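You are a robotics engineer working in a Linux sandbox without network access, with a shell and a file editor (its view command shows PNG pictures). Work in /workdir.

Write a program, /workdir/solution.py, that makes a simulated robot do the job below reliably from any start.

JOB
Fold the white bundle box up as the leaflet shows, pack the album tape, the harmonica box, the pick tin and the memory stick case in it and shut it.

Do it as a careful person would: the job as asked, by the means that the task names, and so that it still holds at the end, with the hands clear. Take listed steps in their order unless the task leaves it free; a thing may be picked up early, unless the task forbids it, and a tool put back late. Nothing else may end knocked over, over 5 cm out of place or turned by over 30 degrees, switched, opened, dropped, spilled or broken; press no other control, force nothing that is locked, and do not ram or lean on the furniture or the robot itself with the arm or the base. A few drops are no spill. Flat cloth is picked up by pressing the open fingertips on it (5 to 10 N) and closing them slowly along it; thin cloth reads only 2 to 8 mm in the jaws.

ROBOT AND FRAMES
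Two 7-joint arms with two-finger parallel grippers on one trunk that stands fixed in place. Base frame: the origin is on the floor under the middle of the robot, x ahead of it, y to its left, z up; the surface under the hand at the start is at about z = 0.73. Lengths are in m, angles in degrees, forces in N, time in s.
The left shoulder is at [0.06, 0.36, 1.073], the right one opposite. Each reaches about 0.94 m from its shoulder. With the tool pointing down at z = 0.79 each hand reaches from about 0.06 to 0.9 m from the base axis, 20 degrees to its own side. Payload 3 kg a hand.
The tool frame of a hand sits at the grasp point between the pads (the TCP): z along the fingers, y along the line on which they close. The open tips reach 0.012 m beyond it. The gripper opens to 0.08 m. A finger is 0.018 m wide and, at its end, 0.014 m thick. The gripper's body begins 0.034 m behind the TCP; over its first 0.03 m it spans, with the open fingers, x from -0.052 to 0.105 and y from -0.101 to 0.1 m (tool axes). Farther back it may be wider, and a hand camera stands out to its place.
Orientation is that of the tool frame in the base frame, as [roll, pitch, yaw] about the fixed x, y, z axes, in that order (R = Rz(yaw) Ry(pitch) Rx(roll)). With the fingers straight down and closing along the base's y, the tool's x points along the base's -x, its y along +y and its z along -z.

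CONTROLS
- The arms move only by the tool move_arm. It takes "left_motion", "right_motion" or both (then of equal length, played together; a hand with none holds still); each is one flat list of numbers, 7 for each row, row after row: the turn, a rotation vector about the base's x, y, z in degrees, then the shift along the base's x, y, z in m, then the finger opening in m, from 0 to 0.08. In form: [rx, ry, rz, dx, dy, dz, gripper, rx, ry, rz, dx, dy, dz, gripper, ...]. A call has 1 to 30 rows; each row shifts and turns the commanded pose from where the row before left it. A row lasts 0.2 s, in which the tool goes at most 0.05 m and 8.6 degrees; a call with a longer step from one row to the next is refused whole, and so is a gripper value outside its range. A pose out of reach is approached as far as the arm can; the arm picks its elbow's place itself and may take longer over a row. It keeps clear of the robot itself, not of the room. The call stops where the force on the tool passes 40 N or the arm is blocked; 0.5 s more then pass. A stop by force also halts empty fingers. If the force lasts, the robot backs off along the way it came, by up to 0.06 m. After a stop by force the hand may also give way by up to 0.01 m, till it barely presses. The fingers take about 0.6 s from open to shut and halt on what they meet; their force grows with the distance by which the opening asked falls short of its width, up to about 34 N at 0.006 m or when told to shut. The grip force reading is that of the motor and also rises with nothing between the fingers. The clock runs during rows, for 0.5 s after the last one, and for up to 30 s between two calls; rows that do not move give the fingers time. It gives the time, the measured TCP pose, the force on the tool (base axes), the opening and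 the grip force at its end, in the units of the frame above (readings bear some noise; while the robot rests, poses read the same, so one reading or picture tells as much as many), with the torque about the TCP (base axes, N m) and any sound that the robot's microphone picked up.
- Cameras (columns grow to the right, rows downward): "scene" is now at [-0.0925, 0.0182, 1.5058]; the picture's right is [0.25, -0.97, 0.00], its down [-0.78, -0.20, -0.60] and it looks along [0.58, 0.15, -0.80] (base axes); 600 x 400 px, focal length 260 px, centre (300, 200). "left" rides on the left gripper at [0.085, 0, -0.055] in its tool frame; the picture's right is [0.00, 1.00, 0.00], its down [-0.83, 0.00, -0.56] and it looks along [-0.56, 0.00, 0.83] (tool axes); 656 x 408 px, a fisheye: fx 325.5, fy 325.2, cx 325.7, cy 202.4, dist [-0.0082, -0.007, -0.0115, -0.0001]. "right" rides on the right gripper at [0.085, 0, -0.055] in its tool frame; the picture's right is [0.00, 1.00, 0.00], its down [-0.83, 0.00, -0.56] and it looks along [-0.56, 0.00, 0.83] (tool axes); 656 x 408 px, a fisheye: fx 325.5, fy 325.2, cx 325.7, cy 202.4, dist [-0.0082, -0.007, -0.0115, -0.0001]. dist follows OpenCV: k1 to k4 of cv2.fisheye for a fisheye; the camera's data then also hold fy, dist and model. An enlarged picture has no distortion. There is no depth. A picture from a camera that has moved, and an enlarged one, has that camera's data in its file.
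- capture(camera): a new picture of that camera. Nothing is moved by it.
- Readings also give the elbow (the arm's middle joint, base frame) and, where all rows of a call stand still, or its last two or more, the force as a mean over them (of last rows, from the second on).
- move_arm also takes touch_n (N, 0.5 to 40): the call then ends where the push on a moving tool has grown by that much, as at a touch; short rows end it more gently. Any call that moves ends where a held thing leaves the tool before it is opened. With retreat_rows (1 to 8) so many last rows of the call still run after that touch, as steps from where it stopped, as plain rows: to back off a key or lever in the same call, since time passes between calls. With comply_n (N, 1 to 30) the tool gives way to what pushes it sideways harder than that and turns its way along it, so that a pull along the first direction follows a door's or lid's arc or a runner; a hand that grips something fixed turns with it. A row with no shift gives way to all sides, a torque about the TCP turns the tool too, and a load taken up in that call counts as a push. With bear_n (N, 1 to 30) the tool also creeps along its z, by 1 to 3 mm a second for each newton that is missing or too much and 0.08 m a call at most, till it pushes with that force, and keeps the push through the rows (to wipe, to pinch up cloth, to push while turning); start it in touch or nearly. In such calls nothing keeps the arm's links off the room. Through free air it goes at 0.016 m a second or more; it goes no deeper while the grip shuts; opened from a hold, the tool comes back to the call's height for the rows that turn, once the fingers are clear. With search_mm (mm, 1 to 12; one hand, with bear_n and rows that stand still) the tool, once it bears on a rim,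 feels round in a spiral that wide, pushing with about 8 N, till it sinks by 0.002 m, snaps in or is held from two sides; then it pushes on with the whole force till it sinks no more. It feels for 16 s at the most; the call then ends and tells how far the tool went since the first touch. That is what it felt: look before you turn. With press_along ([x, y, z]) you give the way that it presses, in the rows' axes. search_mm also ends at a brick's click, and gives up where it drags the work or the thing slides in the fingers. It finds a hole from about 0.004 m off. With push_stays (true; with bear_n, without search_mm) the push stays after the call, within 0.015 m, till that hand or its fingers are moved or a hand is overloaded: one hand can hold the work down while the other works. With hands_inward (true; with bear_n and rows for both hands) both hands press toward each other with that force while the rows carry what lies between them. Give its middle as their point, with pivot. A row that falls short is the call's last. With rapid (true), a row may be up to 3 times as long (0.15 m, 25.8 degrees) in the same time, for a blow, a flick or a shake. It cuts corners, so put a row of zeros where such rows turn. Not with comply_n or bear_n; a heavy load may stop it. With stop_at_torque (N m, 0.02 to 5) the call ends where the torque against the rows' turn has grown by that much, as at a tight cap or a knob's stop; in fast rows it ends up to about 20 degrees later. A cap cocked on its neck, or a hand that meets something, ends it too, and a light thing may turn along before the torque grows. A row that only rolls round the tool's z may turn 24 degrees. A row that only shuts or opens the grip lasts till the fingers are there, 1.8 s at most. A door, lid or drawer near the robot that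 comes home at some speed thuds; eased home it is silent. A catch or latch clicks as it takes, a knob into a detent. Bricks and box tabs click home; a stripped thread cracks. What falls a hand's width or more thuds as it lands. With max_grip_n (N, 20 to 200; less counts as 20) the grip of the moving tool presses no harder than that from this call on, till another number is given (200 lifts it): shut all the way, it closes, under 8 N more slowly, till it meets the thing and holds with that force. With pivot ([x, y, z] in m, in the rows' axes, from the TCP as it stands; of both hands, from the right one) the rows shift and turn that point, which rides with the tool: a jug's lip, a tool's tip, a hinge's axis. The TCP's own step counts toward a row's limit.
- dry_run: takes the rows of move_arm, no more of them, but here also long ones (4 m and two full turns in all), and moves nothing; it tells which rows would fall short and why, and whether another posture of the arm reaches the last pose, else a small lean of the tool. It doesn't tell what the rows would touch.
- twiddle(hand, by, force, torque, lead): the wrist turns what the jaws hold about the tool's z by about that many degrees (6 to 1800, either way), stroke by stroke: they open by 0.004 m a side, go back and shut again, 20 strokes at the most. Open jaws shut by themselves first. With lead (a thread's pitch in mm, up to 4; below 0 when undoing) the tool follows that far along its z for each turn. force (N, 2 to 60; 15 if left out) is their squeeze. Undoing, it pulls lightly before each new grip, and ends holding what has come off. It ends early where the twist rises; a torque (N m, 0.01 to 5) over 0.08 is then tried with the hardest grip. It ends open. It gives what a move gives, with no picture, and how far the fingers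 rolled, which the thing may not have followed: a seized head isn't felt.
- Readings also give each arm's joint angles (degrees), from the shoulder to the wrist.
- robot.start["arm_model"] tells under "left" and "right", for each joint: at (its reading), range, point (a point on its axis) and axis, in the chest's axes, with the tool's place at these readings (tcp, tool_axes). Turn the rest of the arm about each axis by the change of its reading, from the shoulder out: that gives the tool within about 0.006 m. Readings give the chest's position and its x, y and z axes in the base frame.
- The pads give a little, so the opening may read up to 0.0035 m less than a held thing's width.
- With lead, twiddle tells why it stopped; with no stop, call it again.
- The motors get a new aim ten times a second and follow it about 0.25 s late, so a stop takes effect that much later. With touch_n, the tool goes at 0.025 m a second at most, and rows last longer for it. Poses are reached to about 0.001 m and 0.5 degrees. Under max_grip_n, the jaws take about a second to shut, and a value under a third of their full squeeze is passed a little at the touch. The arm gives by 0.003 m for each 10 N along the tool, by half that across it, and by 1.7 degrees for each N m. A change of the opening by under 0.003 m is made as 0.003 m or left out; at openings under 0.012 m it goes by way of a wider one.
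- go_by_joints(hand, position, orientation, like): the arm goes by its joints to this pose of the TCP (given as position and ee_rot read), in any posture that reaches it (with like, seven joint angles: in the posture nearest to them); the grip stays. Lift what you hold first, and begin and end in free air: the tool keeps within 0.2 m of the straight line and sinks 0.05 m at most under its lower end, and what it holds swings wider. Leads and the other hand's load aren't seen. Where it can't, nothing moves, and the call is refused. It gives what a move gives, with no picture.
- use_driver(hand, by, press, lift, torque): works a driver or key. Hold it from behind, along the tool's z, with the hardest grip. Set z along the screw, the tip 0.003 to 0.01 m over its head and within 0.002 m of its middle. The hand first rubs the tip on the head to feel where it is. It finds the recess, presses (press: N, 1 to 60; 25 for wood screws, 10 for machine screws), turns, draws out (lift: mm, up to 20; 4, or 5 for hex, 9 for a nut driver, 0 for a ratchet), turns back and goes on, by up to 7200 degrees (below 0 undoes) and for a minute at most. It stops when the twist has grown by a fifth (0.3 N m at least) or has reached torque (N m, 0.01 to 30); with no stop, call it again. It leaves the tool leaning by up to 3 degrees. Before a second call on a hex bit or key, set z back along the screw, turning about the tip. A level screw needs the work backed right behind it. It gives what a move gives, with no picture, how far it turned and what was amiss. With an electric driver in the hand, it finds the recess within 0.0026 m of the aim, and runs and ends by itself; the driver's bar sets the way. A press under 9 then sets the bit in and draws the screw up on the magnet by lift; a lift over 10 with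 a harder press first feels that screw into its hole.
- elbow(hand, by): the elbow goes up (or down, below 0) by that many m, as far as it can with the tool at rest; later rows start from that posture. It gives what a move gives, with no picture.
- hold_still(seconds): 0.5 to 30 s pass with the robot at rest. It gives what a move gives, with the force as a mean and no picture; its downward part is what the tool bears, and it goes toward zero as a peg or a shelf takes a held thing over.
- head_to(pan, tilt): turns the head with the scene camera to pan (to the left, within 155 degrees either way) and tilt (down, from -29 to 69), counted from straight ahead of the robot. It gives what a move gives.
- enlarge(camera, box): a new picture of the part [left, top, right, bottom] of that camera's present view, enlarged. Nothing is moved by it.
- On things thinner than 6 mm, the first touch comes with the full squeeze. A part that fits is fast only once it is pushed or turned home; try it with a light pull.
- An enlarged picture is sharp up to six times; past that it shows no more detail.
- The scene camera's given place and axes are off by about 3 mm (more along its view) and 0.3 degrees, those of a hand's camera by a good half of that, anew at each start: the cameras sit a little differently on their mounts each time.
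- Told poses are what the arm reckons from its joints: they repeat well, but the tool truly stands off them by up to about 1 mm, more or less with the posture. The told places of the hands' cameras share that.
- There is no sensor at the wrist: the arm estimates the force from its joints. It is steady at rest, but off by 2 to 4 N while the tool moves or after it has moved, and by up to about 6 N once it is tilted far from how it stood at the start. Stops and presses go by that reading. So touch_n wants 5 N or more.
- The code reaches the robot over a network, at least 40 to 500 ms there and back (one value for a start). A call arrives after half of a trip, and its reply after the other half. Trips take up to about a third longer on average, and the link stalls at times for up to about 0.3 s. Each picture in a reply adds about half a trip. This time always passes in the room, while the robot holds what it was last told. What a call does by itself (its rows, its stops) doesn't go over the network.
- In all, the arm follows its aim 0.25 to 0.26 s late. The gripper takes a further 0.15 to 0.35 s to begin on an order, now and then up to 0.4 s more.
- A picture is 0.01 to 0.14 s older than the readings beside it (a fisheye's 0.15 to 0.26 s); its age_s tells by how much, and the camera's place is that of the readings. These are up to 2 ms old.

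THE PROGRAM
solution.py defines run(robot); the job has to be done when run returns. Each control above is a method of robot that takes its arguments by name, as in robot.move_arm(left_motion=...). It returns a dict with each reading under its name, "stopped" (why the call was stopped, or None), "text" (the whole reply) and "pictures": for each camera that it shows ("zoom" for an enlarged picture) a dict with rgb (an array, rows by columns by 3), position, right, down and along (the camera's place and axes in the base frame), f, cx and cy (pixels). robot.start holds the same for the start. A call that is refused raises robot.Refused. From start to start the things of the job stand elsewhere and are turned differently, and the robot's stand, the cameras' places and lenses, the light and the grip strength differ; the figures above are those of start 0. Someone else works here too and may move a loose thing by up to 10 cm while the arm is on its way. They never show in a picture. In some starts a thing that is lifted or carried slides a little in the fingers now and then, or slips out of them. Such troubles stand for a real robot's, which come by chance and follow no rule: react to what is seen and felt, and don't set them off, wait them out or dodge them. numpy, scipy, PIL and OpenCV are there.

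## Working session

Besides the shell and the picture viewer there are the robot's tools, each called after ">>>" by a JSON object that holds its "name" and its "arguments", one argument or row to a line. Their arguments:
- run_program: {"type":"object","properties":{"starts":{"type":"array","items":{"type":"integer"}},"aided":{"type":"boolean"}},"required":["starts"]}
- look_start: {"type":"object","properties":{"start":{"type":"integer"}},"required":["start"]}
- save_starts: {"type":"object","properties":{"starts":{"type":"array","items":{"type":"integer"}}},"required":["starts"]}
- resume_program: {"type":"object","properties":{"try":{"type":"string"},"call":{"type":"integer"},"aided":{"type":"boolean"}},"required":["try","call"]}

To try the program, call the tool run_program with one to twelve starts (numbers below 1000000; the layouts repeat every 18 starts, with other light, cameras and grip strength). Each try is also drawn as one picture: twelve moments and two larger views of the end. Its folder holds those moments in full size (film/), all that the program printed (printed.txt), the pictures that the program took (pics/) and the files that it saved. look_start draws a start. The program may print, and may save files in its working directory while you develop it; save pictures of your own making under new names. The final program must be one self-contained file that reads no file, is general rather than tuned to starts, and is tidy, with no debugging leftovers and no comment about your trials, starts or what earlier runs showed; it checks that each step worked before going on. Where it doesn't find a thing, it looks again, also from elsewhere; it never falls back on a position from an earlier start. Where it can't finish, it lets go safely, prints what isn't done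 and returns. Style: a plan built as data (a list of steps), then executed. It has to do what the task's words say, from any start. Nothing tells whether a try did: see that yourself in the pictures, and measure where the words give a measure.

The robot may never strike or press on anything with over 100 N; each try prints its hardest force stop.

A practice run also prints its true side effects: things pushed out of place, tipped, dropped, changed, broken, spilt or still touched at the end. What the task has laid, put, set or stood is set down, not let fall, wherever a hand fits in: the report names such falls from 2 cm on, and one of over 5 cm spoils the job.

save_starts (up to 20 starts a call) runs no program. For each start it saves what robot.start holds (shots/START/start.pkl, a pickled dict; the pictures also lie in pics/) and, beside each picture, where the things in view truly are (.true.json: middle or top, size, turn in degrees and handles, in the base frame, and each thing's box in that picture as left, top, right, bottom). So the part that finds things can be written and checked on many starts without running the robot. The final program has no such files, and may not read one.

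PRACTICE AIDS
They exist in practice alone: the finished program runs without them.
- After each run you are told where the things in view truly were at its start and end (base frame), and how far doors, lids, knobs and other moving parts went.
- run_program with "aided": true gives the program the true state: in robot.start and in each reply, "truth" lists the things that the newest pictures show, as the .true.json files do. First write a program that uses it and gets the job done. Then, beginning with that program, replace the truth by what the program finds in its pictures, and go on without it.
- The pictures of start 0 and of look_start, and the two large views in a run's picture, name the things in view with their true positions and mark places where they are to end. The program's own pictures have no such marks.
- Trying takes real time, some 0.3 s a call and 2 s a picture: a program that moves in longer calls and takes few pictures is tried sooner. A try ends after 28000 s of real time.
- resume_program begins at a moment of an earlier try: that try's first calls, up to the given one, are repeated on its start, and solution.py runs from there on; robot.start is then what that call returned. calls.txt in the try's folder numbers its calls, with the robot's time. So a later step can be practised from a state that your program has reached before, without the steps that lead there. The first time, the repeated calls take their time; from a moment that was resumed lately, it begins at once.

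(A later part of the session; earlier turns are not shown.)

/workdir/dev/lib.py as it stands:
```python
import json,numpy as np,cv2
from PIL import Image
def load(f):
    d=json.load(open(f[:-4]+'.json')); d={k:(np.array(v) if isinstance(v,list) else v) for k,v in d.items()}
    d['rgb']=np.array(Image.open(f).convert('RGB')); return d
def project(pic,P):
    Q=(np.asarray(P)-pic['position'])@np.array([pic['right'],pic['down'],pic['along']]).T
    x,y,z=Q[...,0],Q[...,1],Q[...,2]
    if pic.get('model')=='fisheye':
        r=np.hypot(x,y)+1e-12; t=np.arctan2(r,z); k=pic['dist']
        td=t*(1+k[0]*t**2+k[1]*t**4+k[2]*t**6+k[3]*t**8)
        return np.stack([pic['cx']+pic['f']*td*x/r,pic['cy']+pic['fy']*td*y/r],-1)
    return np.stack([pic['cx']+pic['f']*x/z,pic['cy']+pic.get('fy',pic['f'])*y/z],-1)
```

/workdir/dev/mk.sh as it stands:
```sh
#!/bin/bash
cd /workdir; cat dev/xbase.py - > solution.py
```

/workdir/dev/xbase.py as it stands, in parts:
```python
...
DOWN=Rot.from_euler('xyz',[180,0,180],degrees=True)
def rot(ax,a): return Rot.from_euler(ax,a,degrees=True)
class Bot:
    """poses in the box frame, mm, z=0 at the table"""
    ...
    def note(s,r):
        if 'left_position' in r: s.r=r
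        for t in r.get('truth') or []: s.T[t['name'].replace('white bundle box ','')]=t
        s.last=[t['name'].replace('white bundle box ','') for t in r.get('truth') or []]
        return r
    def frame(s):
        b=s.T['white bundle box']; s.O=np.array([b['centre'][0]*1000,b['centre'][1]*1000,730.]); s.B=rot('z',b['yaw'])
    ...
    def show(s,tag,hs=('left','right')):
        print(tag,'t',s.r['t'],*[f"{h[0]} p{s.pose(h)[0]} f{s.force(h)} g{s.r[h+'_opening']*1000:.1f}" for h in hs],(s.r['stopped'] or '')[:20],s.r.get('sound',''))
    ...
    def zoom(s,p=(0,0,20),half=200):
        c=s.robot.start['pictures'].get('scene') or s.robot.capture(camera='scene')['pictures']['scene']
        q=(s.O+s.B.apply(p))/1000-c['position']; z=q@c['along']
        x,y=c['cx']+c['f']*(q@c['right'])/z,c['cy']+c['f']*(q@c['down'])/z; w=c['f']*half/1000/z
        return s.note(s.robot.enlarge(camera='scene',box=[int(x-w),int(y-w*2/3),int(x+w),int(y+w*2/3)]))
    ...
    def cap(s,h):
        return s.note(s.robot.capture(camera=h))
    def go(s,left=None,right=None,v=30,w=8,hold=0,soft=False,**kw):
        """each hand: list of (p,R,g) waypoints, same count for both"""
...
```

View /tmp/a.png

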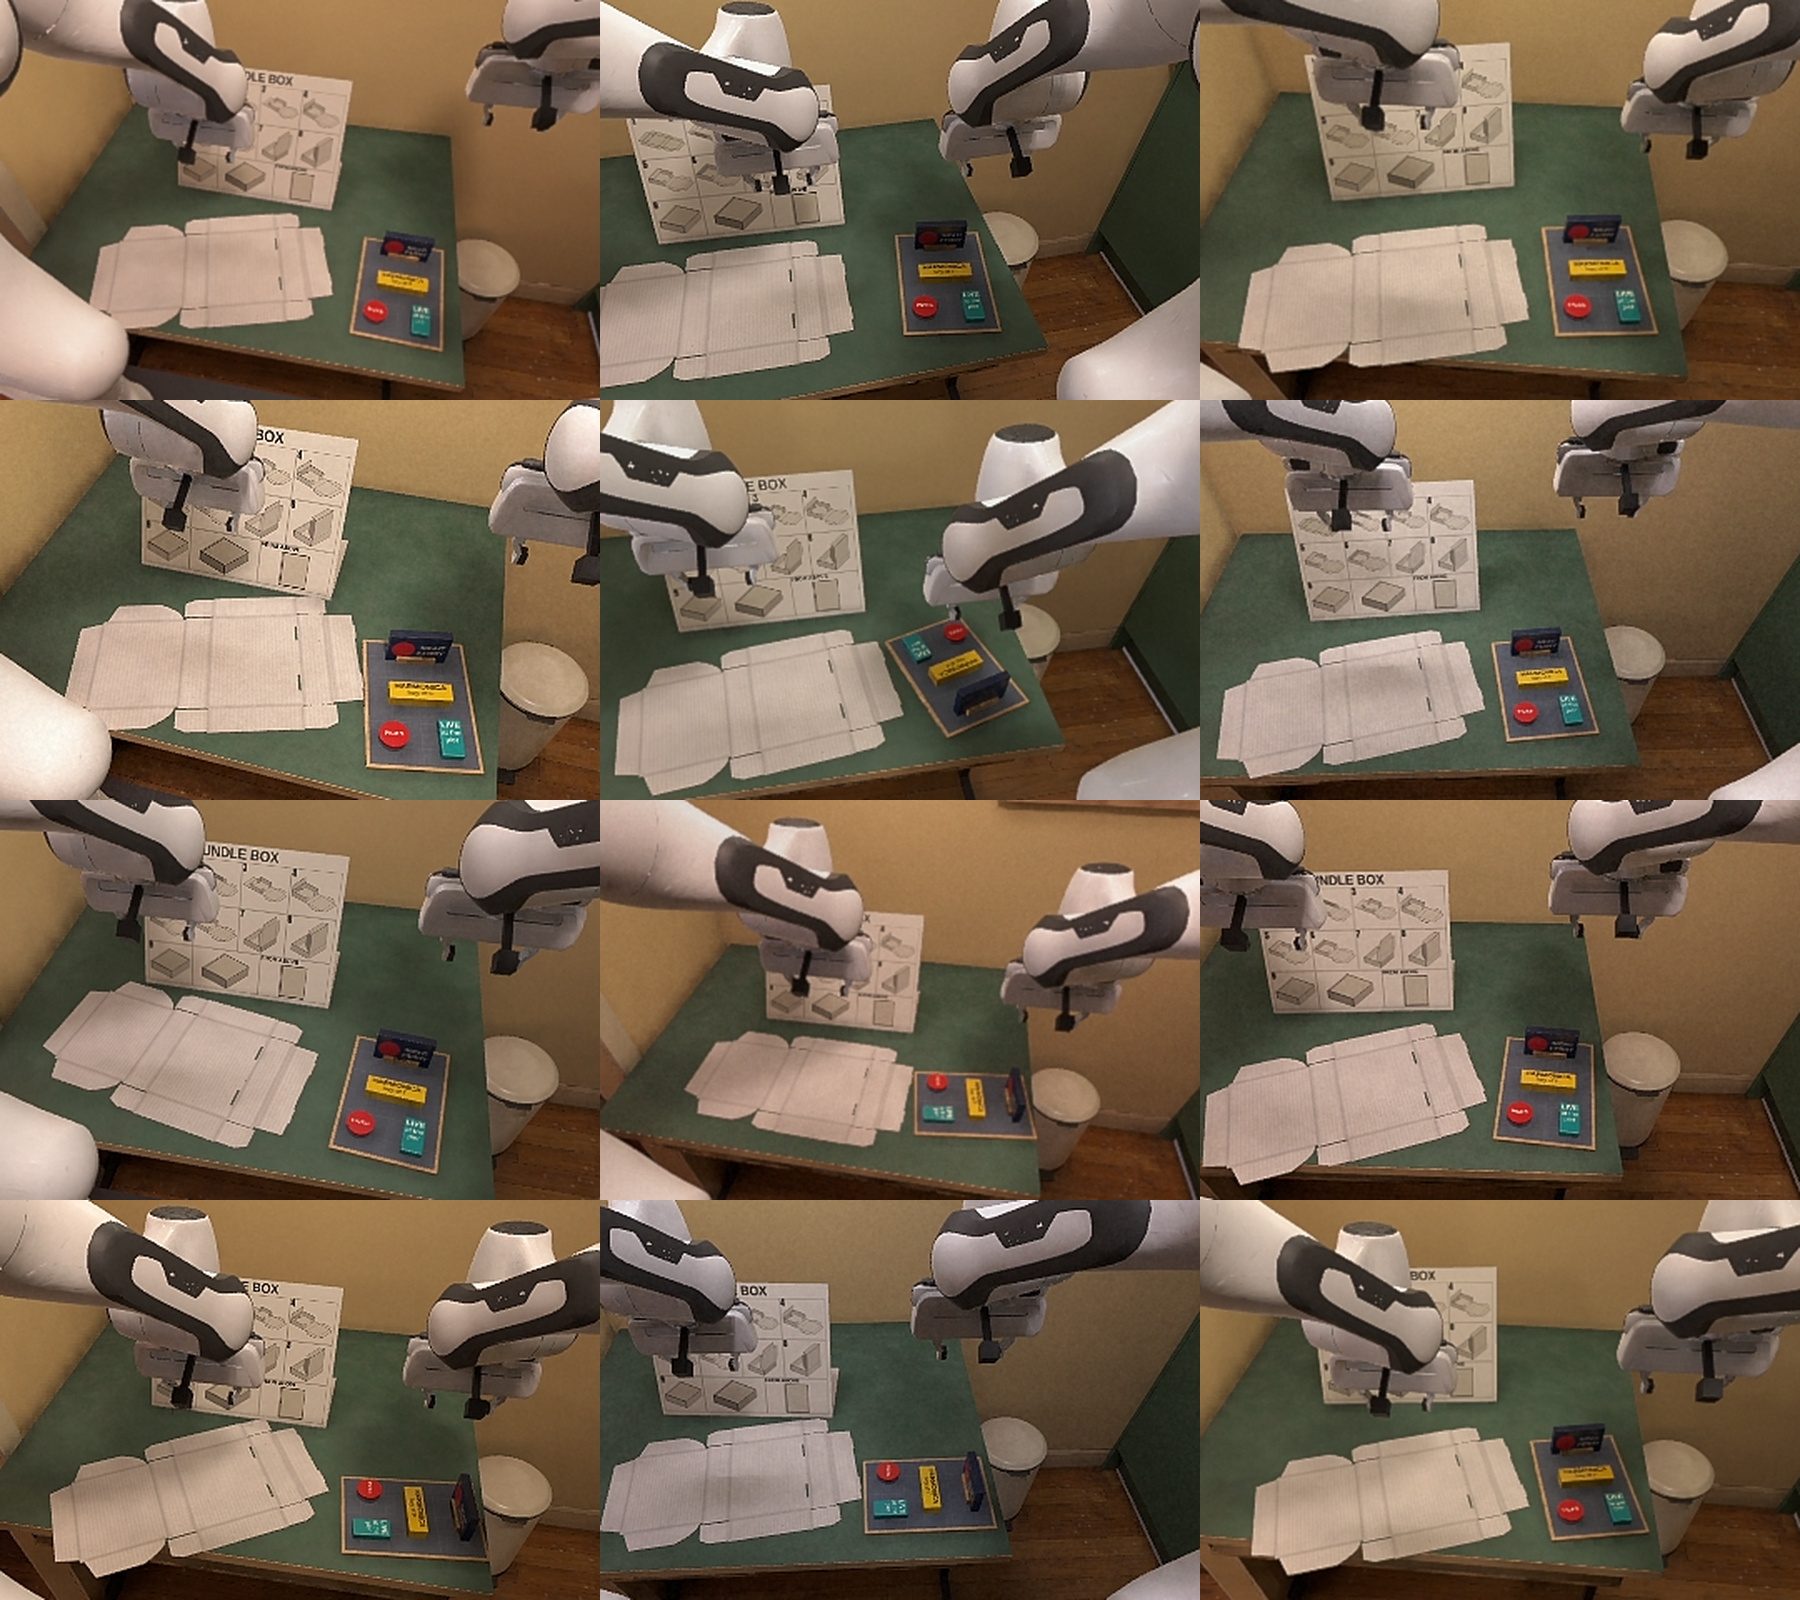

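```bash
cd /workdir; dev/mk.sh <<'EOF'
def run(robot):
    b=Bot(robot); b.frame()
    RL=rot('z',-90)*DOWN    # camera toward +v, tool y = +u
    RR=rot('z',90)*DOWN
    def at(s,a,r,t=2,z=0,v=50):
        R=rot('y',s*t)*rot('x',s*3)*(RL if s<0 else RR)
        a=np.radians(a); return (np.array([s*(106.5+r*np.cos(a)),v,z+r*np.sin(a)+.3])-R.apply((0,13,12.5)),R,0)
    def both(*L,**k): b.go(left=[at(-1,*x) for x in L],right=[at(1,*x) for x in L],**k)
    def rep(t): b.show(t); b.cap('left'); b.cap('right'); print('   ',t,b.T['white bundle box']['centre'],b.T['left side']['now'],b.T['right side']['now'])
    b.go(left=[at(-1,0,60,z=200)],right=[at(1,0,60,z=200)])
    both((0,58,-3,20)); both((0,58,-3,0),v=2,hold=2); b.show('down')
    both((0,46,-3,0),v=1.5,hold=1); rep('pre')
    both((0,46,-3,12),v=2,hold=1); rep('lift')
    both((15,42,-3,3),v=1.5,hold=1); rep('15')
    both((30,44,-3,1),v=2,hold=1); rep('30')
    both((45,46,0,0),v=2,hold=1); rep('45')
    both((55,46,0,0),(60,40,5,0),v=2,hold=1); rep('60')
    both((30,50,10,0),v=3,hold=1); rep('free')
    both((55,40,10,0),(90,35,15,0),v=3,hold=1); rep('90')
    both((55,40,10,0),(40,55,10,0),v=3,hold=1); rep('free')
    b.zoom()
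EOF
```

```text
(no output)
```

>>> {"name": "run_program", "arguments": {
  "starts": [3],
  "aided": true
}}

```text
start 3: the program ran to its end; ended at 44 s after 33 calls; force stops 0; side effects: none; picture: runs/021_start3/film.png
truly, at the start (base frame, m): white bundle box middle [0.45, 0.168, 0.731], turned 13.0 degrees; album tape middle [0.596, -0.163, 0.773], turned -84.0 degrees; white bundle box inside top [0.449, 0.169, 0.733], turned 13.0 degrees; harmonica box middle [0.507, -0.172, 0.751], turned -84.0 degrees; pick tin middle [0.417, -0.131, 0.748], turned -84.0 degrees; memory stick case middle [0.427, -0.226, 0.747], turned -84.0 degrees; bundle goods board middle [0.502, -0.173, 0.742], turned -84.0 degrees; white bundle box right side middle [0.579, 0.197, 0.731], turned to 0.0 degrees (shut 90.0, open 0.0); white bundle box right back ear middle [0.554, 0.306, 0.731], turned to 0.0 degrees (shut 90.0, open 0.0); white bundle box right front ear middle [0.603, 0.087, 0.731], turned to -0.0 degrees (shut 90.0, open 0.0); white bundle box back wall middle [0.425, 0.277, 0.731], turned to -0.0 degrees (shut 90.0, open 0.0); white bundle box front wall middle [0.474, 0.058, 0.731], turned to -0.0 degrees (shut 90.0, open 0.0); white bundle box wall top middle [0.481, 0.03, 0.731], turned to -0.0 degrees (shut 90.0, open 0.0); box leaflet middle [0.81, 0.226, 0.863], turned -79.0 degrees; white bundle box inner wall middle [0.487, 0.002, 0.731], turned to -0.0 degrees (shut 90.0, open 0.0); white bundle box left side middle [0.321, 0.139, 0.731], turned to 0.0 degrees (shut 90.0, open 0.0)
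truly, at the end (base frame, m): white bundle box middle [0.45, 0.168, 0.732], turned 13.0 degrees; album tape middle [0.596, -0.163, 0.773], turned -84.0 degrees; white bundle box inside top [0.45, 0.17, 0.733], turned 13.0 degrees; memory stick case middle [0.427, -0.226, 0.747], turned -84.0 degrees; white bundle box right side middle [0.579, 0.197, 0.732], turned to -0.0 degrees (shut 90.0, open 0.0); white bundle box left side middle [0.321, 0.139, 0.732], turned to -0.5 degrees (shut 90.0, open 0.0); white bundle box left back ear middle [0.297, 0.248, 0.732], turned to 0.1 degrees (shut 90.0, open 0.0); white bundle box right back ear middle [0.555, 0.306, 0.732], turned to 0.2 degrees (shut 90.0, open 0.0); white bundle box back wall middle [0.426, 0.278, 0.732], turned to 0.1 degrees (shut 90.0, open 0.0); white bundle box right front ear middle [0.604, 0.087, 0.732], turned to -0.0 degrees (shut 90.0, open 0.0); white bundle box left front ear middle [0.346, 0.029, 0.732], turned to -0.0 degrees (shut 90.0, open 0.0); white bundle box left lid wing middle [0.283, 0.358, 0.732], turned to -0.0 degrees (shut 90.0, open 0.0); white bundle box right lid wing middle [0.52, 0.412, 0.732], turned to 0.0 degrees (shut 90.0, open 0.0); white bundle box front wall middle [0.475, 0.058, 0.732], turned to -0.0 degrees (shut 90.0, open 0.0); white bundle box lid middle [0.402, 0.382, 0.732], turned to 0.1 degrees (shut 90.0, open 0.0); box leaflet middle [0.81, 0.226, 0.863], turned -79.0 degrees
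truly, parts that move: white bundle box right side turns from 90 (shut) to 0 (open) degrees: 0 at the start, 0 to 0 on the way, -0 at the end; white bundle box right back ear turns from 90 (shut) to 0 (open) degrees: 0 at the start, 0 to 0.2 on the way, 0.2 at the end; white bundle box right front ear turns from 90 (shut) to 0 (open) degrees: -0 at the start, -0 to -0 on the way, -0 at the end; white bundle box back wall turns from 90 (shut) to 0 (open) degrees: -0 at the start, -0 to 0.1 on the way, 0.1 at the end; white bundle box front wall turns from 90 (shut) to 0 (open) degrees: -0 at the start, -0 to -0 on the way, -0 at the end; white bundle box wall top turns from 90 (shut) to 0 (open) degrees: -0 at the start, -0 to -0 on the way, -0 at the end; white bundle box inner wall turns from 90 (shut) to 0 (open) degrees: -0 at the start, -0 to -0 on the way, -0 at the end; white bundle box left side turns from 90 (shut) to 0 (open) degrees: 0 at the start, -3.3 to 0 on the way, -0.5 at the end
e arm is stretched; short by 0.005 m and 1.0 degrees)
SHORT left 59.0 right hand out of reach, approached as far as the arm can: row 5 (row 5: the arm is stretched; short by 0.009 m and 0.0 degrees)
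SHORT right 62.0 right hand out of reach, approached as far as the arm can: row 5 (row 5: the arm is stretched; short by 0.009 m and 0.0 degrees)
SHORT left 43.7 right hand out of reach, approached as far as the arm can: row 8 (row 8: the arm is stretched; short by 0.003 m and 0.0 degrees)
SHORT right 50.5 right hand out of reach, approached as far as the arm can: row 8 (row 8: the arm is stretched; short by 0.003 m and 0.0 degrees)
down t 11.8 l p[-168.3   48.5   56.3] f[ 0.3 -0.6  0.8] g0.0 r p[171.2  38.8  62.5] f[-0.2 -0.7 -0.7] g0.0  
pre t 20.3 l p[-164.6   50.6   14.5] f[-1.4 -0.8  7.2] g0.0 r p[160.1  47.4  18.7] f[ 0.3 -0.2 -0.7] g0.0  
    pre [0.45, 0.168, 0.734] -3.3 -0.0
lift t 23.2 l p[-164.4   50.6   24.2] f[-0.9 -1.1 -1.3] g0.0 r p[160.9  48.1  29.8] f[ 1.2 -0.8 -3.1] g0.0  
    lift [0.45, 0.168, 0.732] -0.5 -0.0
15 t 25.5 l p[-159.    51.3   26.6] f[-0.6 -1.2 -1.9] g0.0 r p[155.3  48.4  31.8] f[-0.2 -0.8 -1.7] g0.0  
    15 [0.45, 0.168, 0.732] -0.5 -0.0
30 t 27.9 l p[-155.9   51.    35.3] f[-0.8 -0.9 -2.1] g0.0 r p[153.2  48.6  41.7] f[ 1.3 -0.1  0.5] g0.0  
    30 [0.45, 0.168, 0.732] -0.5 -0.0
45 t 30.6 l p[-151.6   51.1   44.2] f[-0.9 -0.9 -1.2] g0.0 r p[147.8  48.3  50.4] f[-1.  -0.2 -0.8] g0.0  
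    45 [0.45, 0.168, 0.732] -0.5 -0.0
60 t 33.9 l p[-140.    51.5   45. ] f[-0.6  0.4  0.7] g0.0 r p[136.6  47.8  51. ] f[-0.1 -1.1 -2.3] g0.0  
    60 [0.45, 0.168, 0.732] -0.5 -0.0
SHORT left 21.0 right hand out of reach, approached as far as the arm can: row 2 (row 2: the arm is stretched; short by 0.005 m and 1.0 degrees)
SHORT right 30.9 right hand out of reach, approached as far as the arm can: row 2 (row 2: the arm is stretched; short by 0.005 m and 1.0 degrees)
free t 35.6 l p[-145.1   51.2   42.6] f[-0.1  0.  -0.1] g0.0 r p[137.3  47.   49.3] f[1.9 0.9 0.5] g0.0  
    free [0.45, 0.168, 0.732] -0.5 -0.0
90 t 39.5 l p[-122.5   50.5   43.2] f[-2.8  0.5 -0.5] g0.0 r p[113.6  44.9  50.3] f[ 0.4 -0.3  0.3] g0.0  
    90 [0.45, 0.168, 0.732] -0.5 -0.0
SHORT right 28.2 right hand out of reach, approached as far as the arm can: row 10 (row 10: the arm is stretched; short by 0.005 m and 0.0 degrees)
free t 42.7 l p[-150.5   51.1   43.2] f[-0.8  0.9  0.7] g0.0 r p[136.3  43.1  49.4] f[ 1.4 -0.6  0. ] g0.0  
    free [0.45, 0.168, 0.732] -0.5 -0.0
```

```bash
cd /workdir; python3 - <<'EOF'
s=open('solution.py').read()
s=s.replace("b.go(left=[at(-1,*x) for x in L],right=[at(1,*x) for x in L],**k)","b.go(left=[at(1,*x) for x in L],right=[at(-1,*x) for x in L],**k)")
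s=s.replace("(RL if s<0 else RR)","RL").replace("R.apply((0,13,12.5))","R.apply((0,-s*13,12.5))")
s=s.replace("b.go(left=[at(-1,0,60,z=200)],right=[at(1,0,60,z=200)])","b.go(left=[((100,100,250),RL,0),at(1,0,60,z=200)],right=[((-170,-150,220),RL,0),at(-1,0,60,z=200)])")
s=s.replace("RL=rot('z',-90)*DOWN ","RL=rot('z',90)*DOWN ").replace("(0,-s*13,12.5)","(0,s*13,12.5)")
open('solution.py','w').write(s)
EOF
sed -n '/^def run/,$p' solution.py | head -12
```

```text
def run(robot):
    b=Bot(robot); b.frame()
    RL=rot('z',90)*DOWN    # camera toward +v, tool y = +u
    RR=rot('z',90)*DOWN
    def at(s,a,r,t=2,z=0,v=50):
        R=rot('y',s*t)*rot('x',s*3)*RL
        a=np.radians(a); return (np.array([s*(106.5+r*np.cos(a)),v,z+r*np.sin(a)+.3])-R.apply((0,s*13,12.5)),R,0)
    def both(*L,**k): b.go(left=[at(1,*x) for x in L],right=[at(-1,*x) for x in L],**k)
    def rep(t): b.show(t); b.cap('left'); b.cap('right'); print('   ',t,b.T['white bundle box']['centre'],b.T['left side']['now'],b.T['right side']['now'])
    b.go(left=[((100,100,250),RL,0),at(1,0,60,z=200)],right=[((-170,-150,220),RL,0),at(-1,0,60,z=200)])
    both((0,58,-3,20)); both((0,58,-3,0),v=2,hold=2); b.show('down')
    both((0,46,-3,0),v=1.5,hold=1); rep('pre')
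```

>>> {"name": "run_program", "arguments": {
  "starts": [11],
  "aided": true
}}

```text
start 11: the program ran to its end; ended at 36 s after 31 calls; force stops 0; side effects: none; picture: runs/022_start11/film.png
truly, at the start (base frame, m): white bundle box middle [0.545, 0.122, 0.731], turned 13.0 degrees; album tape middle [0.62, -0.234, 0.773], turned -105.0 degrees; white bundle box inside top [0.544, 0.124, 0.733], turned 13.0 degrees; harmonica box middle [0.533, -0.21, 0.751], turned -105.0 degrees; pick tin middle [0.464, -0.139, 0.748], turned -105.0 degrees; memory stick case middle [0.439, -0.231, 0.747], turned -105.0 degrees; white bundle box right back ear middle [0.648, 0.261, 0.731], turned to 0.0 degrees (shut 90.0, open 0.0); white bundle box back wall middle [0.519, 0.232, 0.731], turned to -0.0 degrees (shut 90.0, open 0.0); white bundle box right side middle [0.673, 0.152, 0.731], turned to 0.0 degrees (shut 90.0, open 0.0); box leaflet middle [0.853, 0.147, 0.863], turned -91.0 degrees; white bundle box right lid wing middle [0.613, 0.367, 0.731], turned to 0.0 degrees (shut 90.0, open 0.0); bundle goods board middle [0.528, -0.209, 0.742], turned -105.0 degrees; white bundle box lid middle [0.495, 0.336, 0.731], turned to 0.0 degrees (shut 90.0, open 0.0); white bundle box right front ear middle [0.699, 0.043, 0.731], turned to -0.0 degrees (shut 90.0, open 0.0); white bundle box left back ear middle [0.391, 0.201, 0.731], turned to 0.0 degrees (shut 90.0, open 0.0); white bundle box front wall middle [0.57, 0.013, 0.731], turned to -0.0 degrees (shut 90.0, open 0.0)
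truly, at the end (base frame, m): white bundle box middle [0.522, 0.117, 0.731], turned 13.0 degrees; album tape middle [0.62, -0.234, 0.773], turned -105.0 degrees; white bundle box inside top [0.521, 0.119, 0.733], turned 13.0 degrees; harmonica box middle [0.533, -0.21, 0.751], turned -105.0 degrees; pick tin middle [0.464, -0.139, 0.748], turned -105.0 degrees; memory stick case middle [0.439, -0.231, 0.747], turned -105.0 degrees; white bundle box left side middle [0.393, 0.087, 0.732], turned to 0.8 degrees (shut 90.0, open 0.0); white bundle box left back ear middle [0.367, 0.196, 0.732], turned to 0.0 degrees (shut 90.0, open 0.0); white bundle box right side middle [0.64, 0.146, 0.752], turned to 54.5 degrees (shut 90.0, open 0.0); white bundle box right back ear middle [0.614, 0.254, 0.752], turned to -0.0 degrees (shut 90.0, open 0.0); white bundle box back wall middle [0.496, 0.227, 0.731], turned to -0.0 degrees (shut 90.0, open 0.0); white bundle box left front ear middle [0.419, -0.023, 0.732], turned to -0.0 degrees (shut 90.0, open 0.0); white bundle box right front ear middle [0.666, 0.036, 0.752], turned to -0.0 degrees (shut 90.0, open 0.0); box leaflet middle [0.863, 0.146, 0.863], turned -92.0 degrees; white bundle box left lid wing middle [0.352, 0.306, 0.732], turned to 0.0 degrees (shut 90.0, open 0.0); white bundle box right lid wing middle [0.589, 0.362, 0.732], turned to 1.4 degrees (shut 90.0, open 0.0)
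truly, parts that move: white bundle box right back ear turns from 90 (shut) to 0 (open) degrees: 0 at the start, 0 to 0 on the way, -0 at the end; white bundle box back wall turns from 90 (shut) to 0 (open) degrees: -0 at the start, -1.5 to 1.3 on the way, -0 at the end; white bundle box right side turns from 90 (shut) to 0 (open) degrees: 0 at the start, 0 to 106.8 on the way, 54.5 at the end; white bundle box right lid wing turns from 90 (shut) to 0 (open) degrees: 0 at the start, 0 to 1.5 on the way, 1.4 at the end; white bundle box lid turns from 90 (shut) to 0 (open) degrees: 0 at the start, 0 to 0 on the way, 0 at the end; white bundle box right front ear turns from 90 (shut) to 0 (open) degrees: -0 at the start, -0 to -0 on the way, -0 at the end; white bundle box left back ear turns from 90 (shut) to 0 (open) degrees: 0 at the start, 0 to 0 on the way, 0 at the end; white bundle box front wall turns from 90 (shut) to 0 (open) degrees: -0 at the start, -0 to -0 on the way, 0 at the end
down t 9.6 l p[176.8  49.7  15.7] f[-4.   0.3  5.7] g0.0 r p[-176.8   50.3   13.5] f[-1.7  0.5  2.9] g0.0  
pre t 12.2 l p[169.2  49.6  15.4] f[12.1  0.3  0. ] g0.0 r p[-169.    50.4   13.6] f[-15.2  -2.2   6.5] g0.0  
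    pre [0.545, 0.122, 0.732] -0.0 0.0
lift t 14.8 l p[169.3  50.2  27.6] f[11.7  0.3 -1.6] g0.0 r p[-168.4   50.2   22. ] f[-11.8   1.5  -1.9] g0.0  
    lift [0.545, 0.123, 0.743] -0.0 0.0
15 t 16.7 l p[167.7  51.   30.9] f[19.4  0.  -0.2] g0.0 r p[-167.    50.2   23. ] f[-19.    1.3  -1.4] g0.0  
    15 [0.546, 0.123, 0.736] 8.5 10.9
30 t 18.9 l p[163.1  50.5  41.3] f[14.4  0.4  2.9] g0.0 r p[-163.4   50.5   33.2] f[-15.4   1.2  -1. ] g0.0  
    30 [0.548, 0.123, 0.735] 12.5 35.2
45 t 21.2 l p[158.1  49.5  52.5] f[13.  -0.3  8.3] g0.0 r p[-157.9   50.9   42.3] f[-14.3   2.1   0.3] g0.0  
    45 [0.553, 0.124, 0.739] 13.0 55.7
60 t 24.2 l p[142.5  49.1  47.4] f[4.2 0.9 1.2] g0.0 r p[-141.3   49.5   43.8] f[-3.8  1.5 -0.7] g0.0  
    60 [0.572, 0.128, 0.742] 5.6 106.8
free t 27.1 l p[164.5  49.9  35. ] f[-2.   1.4  0.4] g0.0 r p[-164.    50.2   34.4] f[0.7 1.5 0.2] g0.0  
    free [0.55, 0.123, 0.732] 0.8 54.5
90 t 31.5 l p[122.1  49.   44.2] f[0.8 0.6 0. ] g0.0 r p[-121.3   49.9   42.8] f[1.5 0.7 0.4] g0.0  
    90 [0.522, 0.117, 0.732] 0.8 60.9
free t 35.6 l p[163.9  49.2  46.3] f[-1.4  1.   0.1] g0.0 r p[-162.7   50.6   45.5] f[ 1.6  1.2 -0.1] g0.0  
    free [0.522, 0.117, 0.731] 0.8 54.5
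```

```bash
cd /workdir; tail -3 runs/022*/calls.txt; dev/mk.sh <<'EOF'
def run(robot):
    b=Bot(robot); b.note(robot.capture(camera='scene')); b.cap('left'); b.frame()
    RL=rot('z',90)*DOWN    # camera toward -v, tool y = -u
    H=rot('x',40)*rot('z',-90)*DOWN
    def rep(t): b.show(t,('left',)); b.cap('left'); print('   ',t,b.T['white bundle box']['centre'],b.T['right side']['now'],'right side' in b.last)
    b.go(right=[((-140,0,120),None,0),((-140,-20,120),rot('y',-20)*rot('z',90)*DOWN,80)],left=[((185,20,50),RL,0)])
    b.go(right=[((-140,-20,40),None,80)]); b.go(right=[((-140,-20,26),None,80)],v=2,hold=2); b.show('hold')
    def at(a,r,t=0,du=0,dz=0):
        R=rot('y',t)*rot('x',3)*RL
        a=np.radians(a); return (np.array([106.5+r*np.cos(a)+du+3*np.sin(a),20,1.5+r*np.sin(a)+dz-3*np.cos(a)])-R.apply((0,13,12.5)),R,0)
    b.go(left=[at(50,35,15,8),at(70,35,15),at(90,38,15),at(110,44,15)],v=4,hold=1); rep('110')
    b.go(left=[at(120,44,10),at(130,44,5)],v=4,hold=1); rep('130')
    b.go(left=[at(110,44,15),at(90,38,15),at(55,35,15,8)],v=5,hold=2); rep('free')
    b.go(left=[at(90,38,15),at(110,44,15),at(130,44,5),at(150,44,0)],v=5,hold=1); rep('150')
    b.go(left=[at(130,44,5),at(110,44,15),at(90,38,15),at(55,35,15,8)],v=5,hold=2); rep('free')
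    b.go(left=[at(90,38,15),at(110,44,15),at(130,44,5),at(150,44,0),at(165,44,0)],v=5,hold=1); rep('165')
    b.go(left=[at(150,44,0),at(130,44,5),at(110,44,15),at(90,38,15),at(55,35,15,8)],v=5,hold=2); rep('free')
    b.go(left=[at(90,38,15),at(110,44,15),at(130,44,5),at(150,44,0),at(165,44,0)],v=5,hold=1)
    b.go(left=[at(182,44,0)],v=2,hold=2); rep('180')
    b.go(left=[at(150,44,0),at(130,44,5),at(110,44,15),at(90,38,15),at(55,35,15,8)],v=5,hold=2); rep('free')
    robot.hold_still(seconds=20); rep('20s')
    b.zoom()
EOF
```

```text
29 35.8 s capture
30 35.9 s capture
31 36.1 s enlarge
```

>>> {"name": "resume_program", "arguments": {
  "try": "022_start11",
  "call": 30,
  "aided": true
}}

```text
start 11: the program ran to its end; ended at 107 s after 28 calls; force stops 0; side effects: bundle left side is still touched; picture: runs/023_start11/film.png
truly, at the start (base frame, m): white bundle box middle [0.545, 0.122, 0.731], turned 13.0 degrees; album tape middle [0.62, -0.234, 0.773], turned -105.0 degrees; white bundle box inside top [0.544, 0.124, 0.733], turned 13.0 degrees; harmonica box middle [0.533, -0.21, 0.751], turned -105.0 degrees; pick tin middle [0.464, -0.139, 0.748], turned -105.0 degrees; memory stick case middle [0.439, -0.231, 0.747], turned -105.0 degrees; white bundle box right back ear middle [0.648, 0.261, 0.731], turned to 0.0 degrees (shut 90.0, open 0.0); white bundle box back wall middle [0.519, 0.232, 0.731], turned to -0.0 degrees (shut 90.0, open 0.0); white bundle box right side middle [0.673, 0.152, 0.731], turned to 0.0 degrees (shut 90.0, open 0.0); box leaflet middle [0.853, 0.147, 0.863], turned -91.0 degrees; white bundle box right lid wing middle [0.613, 0.367, 0.731], turned to 0.0 degrees (shut 90.0,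 open 0.0); bundle goods board middle [0.528, -0.209, 0.742], turned -105.0 degrees; white bundle box lid middle [0.495, 0.336, 0.731], turned to 0.0 degrees (shut 90.0, open 0.0); white bundle box right front ear middle [0.699, 0.043, 0.731], turned to -0.0 degrees (shut 90.0, open 0.0); white bundle box left back ear middle [0.391, 0.201, 0.731], turned to 0.0 degrees (shut 90.0, open 0.0); white bundle box front wall middle [0.57, 0.013, 0.731], turned to -0.0 degrees (shut 90.0, open 0.0)
truly, at the end (base frame, m): white bundle box middle [0.503, 0.118, 0.732], turned 13.0 degrees; white bundle box inside top [0.503, 0.12, 0.733], turned 13.0 degrees; harmonica box middle [0.531, -0.213, 0.751], turned -104.0 degrees; memory stick case middle [0.438, -0.235, 0.747], turned -104.0 degrees; white bundle box left side middle [0.374, 0.088, 0.731], turned to -0.1 degrees (shut 90.0, open 0.0); white bundle box right side middle [0.61, 0.144, 0.757], turned to 82.1 degrees (shut 90.0, open 0.0); white bundle box left front ear middle [0.401, -0.022, 0.732], turned to 0.2 degrees (shut 90.0, open 0.0); white bundle box right back ear middle [0.587, 0.253, 0.756], turned to -5.0 degrees (shut 90.0, open 0.0); white bundle box right front ear middle [0.638, 0.035, 0.756], turned to -4.9 degrees (shut 90.0, open 0.0); white bundle box left back ear middle [0.349, 0.197, 0.732], turned to 0.0 degrees (shut 90.0, open 0.0); white bundle box front wall middle [0.529, 0.009, 0.732], turned to 0.0 degrees (shut 90.0, open 0.0); white bundle box wall top middle [0.536, -0.019, 0.732], turned to -0.1 degrees (shut 90.0, open 0.0); white bundle box back wall middle [0.477, 0.228, 0.732], turned to -0.0 degrees (shut 90.0, open 0.0); white bundle box inner wall middle [0.542,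 -0.047, 0.732], turned to -0.0 degrees (shut 90.0, open 0.0); box leaflet middle [0.863, 0.146, 0.863], turned -92.0 degrees; white bundle box right lid wing middle [0.57, 0.363, 0.732], turned to 1.3 degrees (shut 90.0, open 0.0)
truly, parts that move: white bundle box right back ear turns from 90 (shut) to 0 (open) degrees: 0 at the start, -16.3 to 0 on the way, -5 at the end; white bundle box back wall turns from 90 (shut) to 0 (open) degrees: -0 at the start, -1.5 to 1.3 on the way, -0 at the end; white bundle box right side turns from 90 (shut) to 0 (open) degrees: 0 at the start, 0 to 144.4 on the way, 82.1 at the end; white bundle box right lid wing turns from 90 (shut) to 0 (open) degrees: 0 at the start, 0 to 1.5 on the way, 1.3 at the end; white bundle box lid turns from 90 (shut) to 0 (open) degrees: 0 at the start, 0 to 0 on the way, 0 at the end; white bundle box right front ear turns from 90 (shut) to 0 (open) degrees: -0 at the start, -16.1 to -0 on the way, -4.9 at the end; white bundle box left back ear turns from 90 (shut) to 0 (open) degrees: 0 at the start, 0 to 0 on the way, 0 at the end; white bundle box front wall turns from 90 (shut) to 0 (open) degrees: -0 at the start, -0.3 to -0 on the way, 0 at the end
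hold t 41.6 l p[184.8  19.5  50. ] f[ 0.1 -0.   1.2] g0.0 r p[-139.9  -20.7   28.4] f[1.3 0.7 6.4] g79.5  
110 t 46.8 l p[110.1  19.3  52.4] f[ 1.8  1.2 -0.8] g0.0  
    110 [0.505, 0.117, 0.736] 83.1 True
130 t 48.8 l p[95.4 19.3 48.5] f[3.6 1.4 1.1] g0.0  
    130 [0.504, 0.117, 0.732] 103.9 True
free t 52.8 l p[153.   19.7  36.4] f[-1.   1.1  0.1] g0.0  
    free [0.504, 0.117, 0.732] 56.0 True
150 t 57.4 l p[83.6 18.5 41. ] f[0.7 0.9 7. ] g0.0  
    150 [0.504, 0.117, 0.731] 125.5 True
free t 62.2 l p[152.3  19.3  36.6] f[-1.8  0.   1.6] g0.0  
    free [0.503, 0.117, 0.732] 64.3 True
165 t 67.3 l p[79.4 18.5 34.7] f[ 0.8  3.1 14.6] g0.0  
    165 [0.504, 0.117, 0.731] 137.7 True
free t 72.7 l p[152.9  18.9  36.7] f[-1.6  0.4  1. ] g0.0  
    free [0.503, 0.118, 0.732] 73.1 True
180 t 80.3 l p[78.2 17.7 29.1] f[-2.   4.6 29.7] g0.0  
    180 [0.503, 0.118, 0.731] 144.4 True
free t 86.1 l p[152.5  18.9  36.5] f[-0.4  0.3  1.3] g0.0  
    free [0.503, 0.118, 0.732] 82.1 True
20s t 86.1 l p[152.5  18.9  36.5] f[-0.4  0.3  1.3] g0.0  
    20s [0.503, 0.118, 0.732] 82.1 True
```

```bash
cd /workdir; head -16 runs/023*/calls.txt | tail -3;  sed -n 30,45p runs/023*/calls.txt; dev/mk.sh <<'EOF'
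def run(robot):
    b=Bot(robot); b.note(robot.capture(camera='scene')); b.cap('left'); b.frame()
    RL=rot('z',90)*DOWN    # camera toward -v, tool y = -u
    def rep(t): b.show(t,('left',)); b.cap('left'); print('   ',t,b.T['white bundle box']['centre'],b.T['right side']['now'],b.T['right front ear']['now'])
    b.go(right=[((-100,0,120),None,0),((-100,-20,120),rot('y',-20)*rot('z',90)*DOWN,0)],left=[((185,20,50),RL,0)])
    b.go(right=[((-100,-20,30),None,0)]); b.go(right=[((-100,-20,11),None,0)],v=2,hold=2); b.show('hold')
    def at(a,r,t=0,du=0,dz=0):
        R=rot('y',t)*rot('x',3)*RL
        a=np.radians(a); return (np.array([106.5+r*np.cos(a)+du+3*np.sin(a),20,1.5+r*np.sin(a)+dz-3*np.cos(a)])-R.apply((0,13,12.5)),R,0)
    b.go(left=[at(50,35,15,8),at(70,35,15),at(90,38,15),at(100,40,15)],v=4,hold=1); rep('100')
    for k in range(3): b.note(robot.hold_still(seconds=10)); rep('held')
    b.go(left=[at(90,38,15),at(55,35,15,8)],v=5,hold=2); rep('free')
    b.go(left=[at(90,38,15),at(110,42,15),at(125,42,10)],v=5,hold=1); rep('125')
    b.go(left=[at(110,42,15),at(90,38,15),at(55,35,15,8)],v=8,hold=2); rep('free')
    for k in range(3):
        b.go(left=[at(90,38,15),at(110,42,15),at(125,42,10)],v=8,hold=1); rep('125')
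        b.note(robot.hold_still(seconds=10)); rep('held')
        b.go(left=[at(110,42,15),at(90,38,15),at(55,35,15,8)],v=8,hold=2); rep('free')
EOF
```

```text
14 19.0 s capture
15 19.1 s capture
16 21.2 s move_arm
30 35.9 s capture
31 36.1 s capture
32 36.3 s capture
33 37.9 s move_arm
34 39.1 s move_arm
35 41.6 s move_arm
36 46.8 s move_arm
37 47.0 s capture
38 48.8 s move_arm
39 48.9 s capture
40 52.8 s move_arm
41 52.9 s capture
42 57.4 s move_arm
43 57.5 s capture
44 62.2 s move_arm
45 62.3 s capture
```

>>> {"name": "resume_program", "arguments": {
  "try": "022_start11",
  "call": 30,
  "aided": true
}}

```text
start 11: the program ran to its end; ended at 137 s after 37 calls; force stops 0; side effects: bundle is still touched; bundle left side is still touched; picture: runs/024_start11/film.png
truly, at the start (base frame, m): white bundle box middle [0.545, 0.122, 0.731], turned 13.0 degrees; album tape middle [0.62, -0.234, 0.773], turned -105.0 degrees; white bundle box inside top [0.544, 0.124, 0.733], turned 13.0 degrees; harmonica box middle [0.533, -0.21, 0.751], turned -105.0 degrees; pick tin middle [0.464, -0.139, 0.748], turned -105.0 degrees; memory stick case middle [0.439, -0.231, 0.747], turned -105.0 degrees; white bundle box right back ear middle [0.648, 0.261, 0.731], turned to 0.0 degrees (shut 90.0, open 0.0); white bundle box back wall middle [0.519, 0.232, 0.731], turned to -0.0 degrees (shut 90.0, open 0.0); white bundle box right side middle [0.673, 0.152, 0.731], turned to 0.0 degrees (shut 90.0, open 0.0); box leaflet middle [0.853, 0.147, 0.863], turned -91.0 degrees; white bundle box right lid wing middle [0.613, 0.367, 0.731], turned to 0.0 degrees (shut 90.0, open 0.0); bundle goods board middle [0.528, -0.209, 0.742], turned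 -105.0 degrees; white bundle box lid middle [0.495, 0.336, 0.731], turned to 0.0 degrees (shut 90.0, open 0.0); white bundle box right front ear middle [0.699, 0.043, 0.731], turned to -0.0 degrees (shut 90.0, open 0.0); white bundle box left back ear middle [0.391, 0.201, 0.731], turned to 0.0 degrees (shut 90.0, open 0.0); white bundle box front wall middle [0.57, 0.013, 0.731], turned to -0.0 degrees (shut 90.0, open 0.0)
truly, at the end (base frame, m): white bundle box middle [0.52, 0.12, 0.732], turned 14.0 degrees; white bundle box inside top [0.52, 0.122, 0.733], turned 14.0 degrees; harmonica box middle [0.533, -0.21, 0.751], turned -105.0 degrees; pick tin middle [0.464, -0.139, 0.748], turned -105.0 degrees; memory stick case middle [0.439, -0.231, 0.747], turned -105.0 degrees; white bundle box left side middle [0.392, 0.088, 0.731], turned to 0.0 degrees (shut 90.0, open 0.0); white bundle box right side middle [0.631, 0.148, 0.756], turned to 73.4 degrees (shut 90.0, open 0.0); white bundle box left front ear middle [0.42, -0.021, 0.732], turned to 0.1 degrees (shut 90.0, open 0.0); white bundle box right back ear middle [0.603, 0.257, 0.756], turned to 0.0 degrees (shut 90.0, open 0.0); white bundle box right front ear middle [0.658, 0.039, 0.756], turned to 0.0 degrees (shut 90.0, open 0.0); white bundle box left back ear middle [0.365, 0.196, 0.732], turned to 0.1 degrees (shut 90.0, open 0.0); white bundle box front wall middle [0.548, 0.011, 0.732], turned to 0.2 degrees (shut 90.0, open 0.0); white bundle box wall top middle [0.555, -0.017, 0.732], turned to -0.0 degrees (shut 90.0, open 0.0); white bundle box back wall middle [0.493, 0.229, 0.732], turned to 0.1 degrees (shut 90.0, open 0.0); white bundle box inner wall middle [0.562, -0.044, 0.732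], turned to -0.0 degrees (shut 90.0, open 0.0); box leaflet middle [0.863, 0.146, 0.863], turned -92.0 degrees
truly, parts that move: white bundle box right back ear turns from 90 (shut) to 0 (open) degrees: 0 at the start, 0 to 0 on the way, 0 at the end; white bundle box back wall turns from 90 (shut) to 0 (open) degrees: -0 at the start, -0 to 0.5 on the way, 0.1 at the end; white bundle box right side turns from 90 (shut) to 0 (open) degrees: 0 at the start, 0 to 124.5 on the way, 73.4 at the end; white bundle box right lid wing turns from 90 (shut) to 0 (open) degrees: 0 at the start, 0 to 1.4 on the way, 1.3 at the end; white bundle box lid turns from 90 (shut) to 0 (open) degrees: 0 at the start, 0 to 0 on the way, 0 at the end; white bundle box right front ear turns from 90 (shut) to 0 (open) degrees: -0 at the start, -0 to -0 on the way, 0 at the end; white bundle box left back ear turns from 90 (shut) to 0 (open) degrees: 0 at the start, 0 to 0.1 on the way, 0.1 at the end; white bundle box front wall turns from 90 (shut) to 0 (open) degrees: -0 at the start, -0 to 0.2 on the way, 0.2 at the end
hold t 42.4 l p[184.2  20.3  50.2] f[-1.2 -0.2  0.2] g0.0 r p[-100.3  -20.1   17.7] f[-1.4 -3.2 16.9] g0.0  
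100 t 47.2 l p[118.5  19.3  49.9] f[ 2.4  0.3 -0.1] g0.0  
    100 [0.522, 0.118, 0.734] 96.3 -0.0
held t 58.0 l p[118.4  19.5  49.8] f[2.7 0.5 0.1] g0.0  
    held [0.522, 0.118, 0.734] 96.3 -0.0
held t 68.7 l p[118.4  19.6  49.8] f[2.5 0.7 0. ] g0.0  
    held [0.521, 0.118, 0.734] 96.3 -0.0
held t 79.5 l p[118.5  19.7  49.8] f[ 2.5  1.  -0.1] g0.0  
    held [0.521, 0.118, 0.734] 96.3 -0.0
free t 82.3 l p[152.9  18.9  36.7] f[-1.8  1.1  0.3] g0.0  
    free [0.521, 0.118, 0.732] 54.5 -0.0
125 t 85.7 l p[100.3  19.   48.2] f[ 4.6 -1.   1.2] g0.0  
    125 [0.521, 0.118, 0.735] 124.5 -0.0
free t 88.5 l p[152.3  19.2  36.5] f[-2.   0.6  0.4] g0.0  
    free [0.521, 0.119, 0.732] 63.3 -0.0
125 t 91.1 l p[100.6  19.6  48. ] f[3.1 0.3 0.8] g0.0  
    125 [0.521, 0.119, 0.735] 123.9 -0.0
held t 101.8 l p[100.5  19.9  47.8] f[2.6 1.1 1. ] g0.0  
    held [0.521, 0.119, 0.735] 123.9 -0.0
free t 104.6 l p[152.3  19.3  36.6] f[-1.6 -0.   0.5] g0.0  
    free [0.521, 0.119, 0.732] 72.8 -0.0
125 t 107.2 l p[100.2  18.8  47.4] f[ 3.5 -1.1  0.6] g0.0  
    125 [0.521, 0.12, 0.735] 124.4 -0.0
held t 118.0 l p[100.   19.2  47.9] f[ 3.7 -0.4  0.4] g0.0  
    held [0.52, 0.12, 0.735] 124.3 0.0
free t 120.8 l p[152.   18.5  36. ] f[-1.   1.4  0.4] g0.0  
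    free [0.521, 0.12, 0.732] 73.4 0.0
125 t 123.4 l p[100.  19.  48.] f[ 3.5 -0.7  0.9] g0.0  
    125 [0.52, 0.12, 0.734] 124.0 0.0
held t 134.2 l p[99.9 19.4 47.8] f[ 3.3 -0.   0.6] g0.0  
    held [0.52, 0.12, 0.734] 124.0 0.0
free t 136.9 l p[152.   18.6  36.2] f[-1.1 -0.   1.2] g0.0  
    free [0.52, 0.12, 0.732] 73.4 0.0
```

```bash
cd /workdir; cat > dev/rect18.py <<'EOF'
import sys; sys.path.insert(0,'dev')
from lib import *
from PIL import ImageDraw
W=Image.new('RGB',(1800,1680))
for i in range(18):
    p=load(f'shots/{i}/pics/000_scene.png')
    X,Y=np.meshgrid(0.85-np.arange(280)*0.0025,0.75-np.arange(500)*0.0025,indexing='ij')
    uv=project(p,np.stack([X,Y,np.full_like(X,0.73)],-1)).astype(np.float32)
    im=Image.fromarray(cv2.remap(p['rgb'],uv[...,0],uv[...,1],cv2.INTER_CUBIC)).resize((600,280),Image.LANCZOS) if 0 else Image.fromarray(cv2.remap(p['rgb'],uv[...,0],uv[...,1],cv2.INTER_CUBIC))
    d=ImageDraw.Draw(im)
    for x in (0.2,0.3,0.4,0.7,0.8): d.line([(0,(0.85-x)/0.0025),(500,(0.85-x)/0.0025)],fill=(255,255,0)); d.text((2,(0.85-x)/0.0025),str(x))
    for y in (0,0.3,0.6): d.line([((0.75-y)/0.0025,0),((0.75-y)/0.0025,280)],fill=(0,255,255))
    d.text((470,3),str(i),fill=(255,0,0))
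    W.paste(im,((i%3)*510,(i//3)*280))
W.crop((0,0,1530,1680)).save('/tmp/a.png')
EOF
python3 dev/rect18.py
```

```text
(no output)
```

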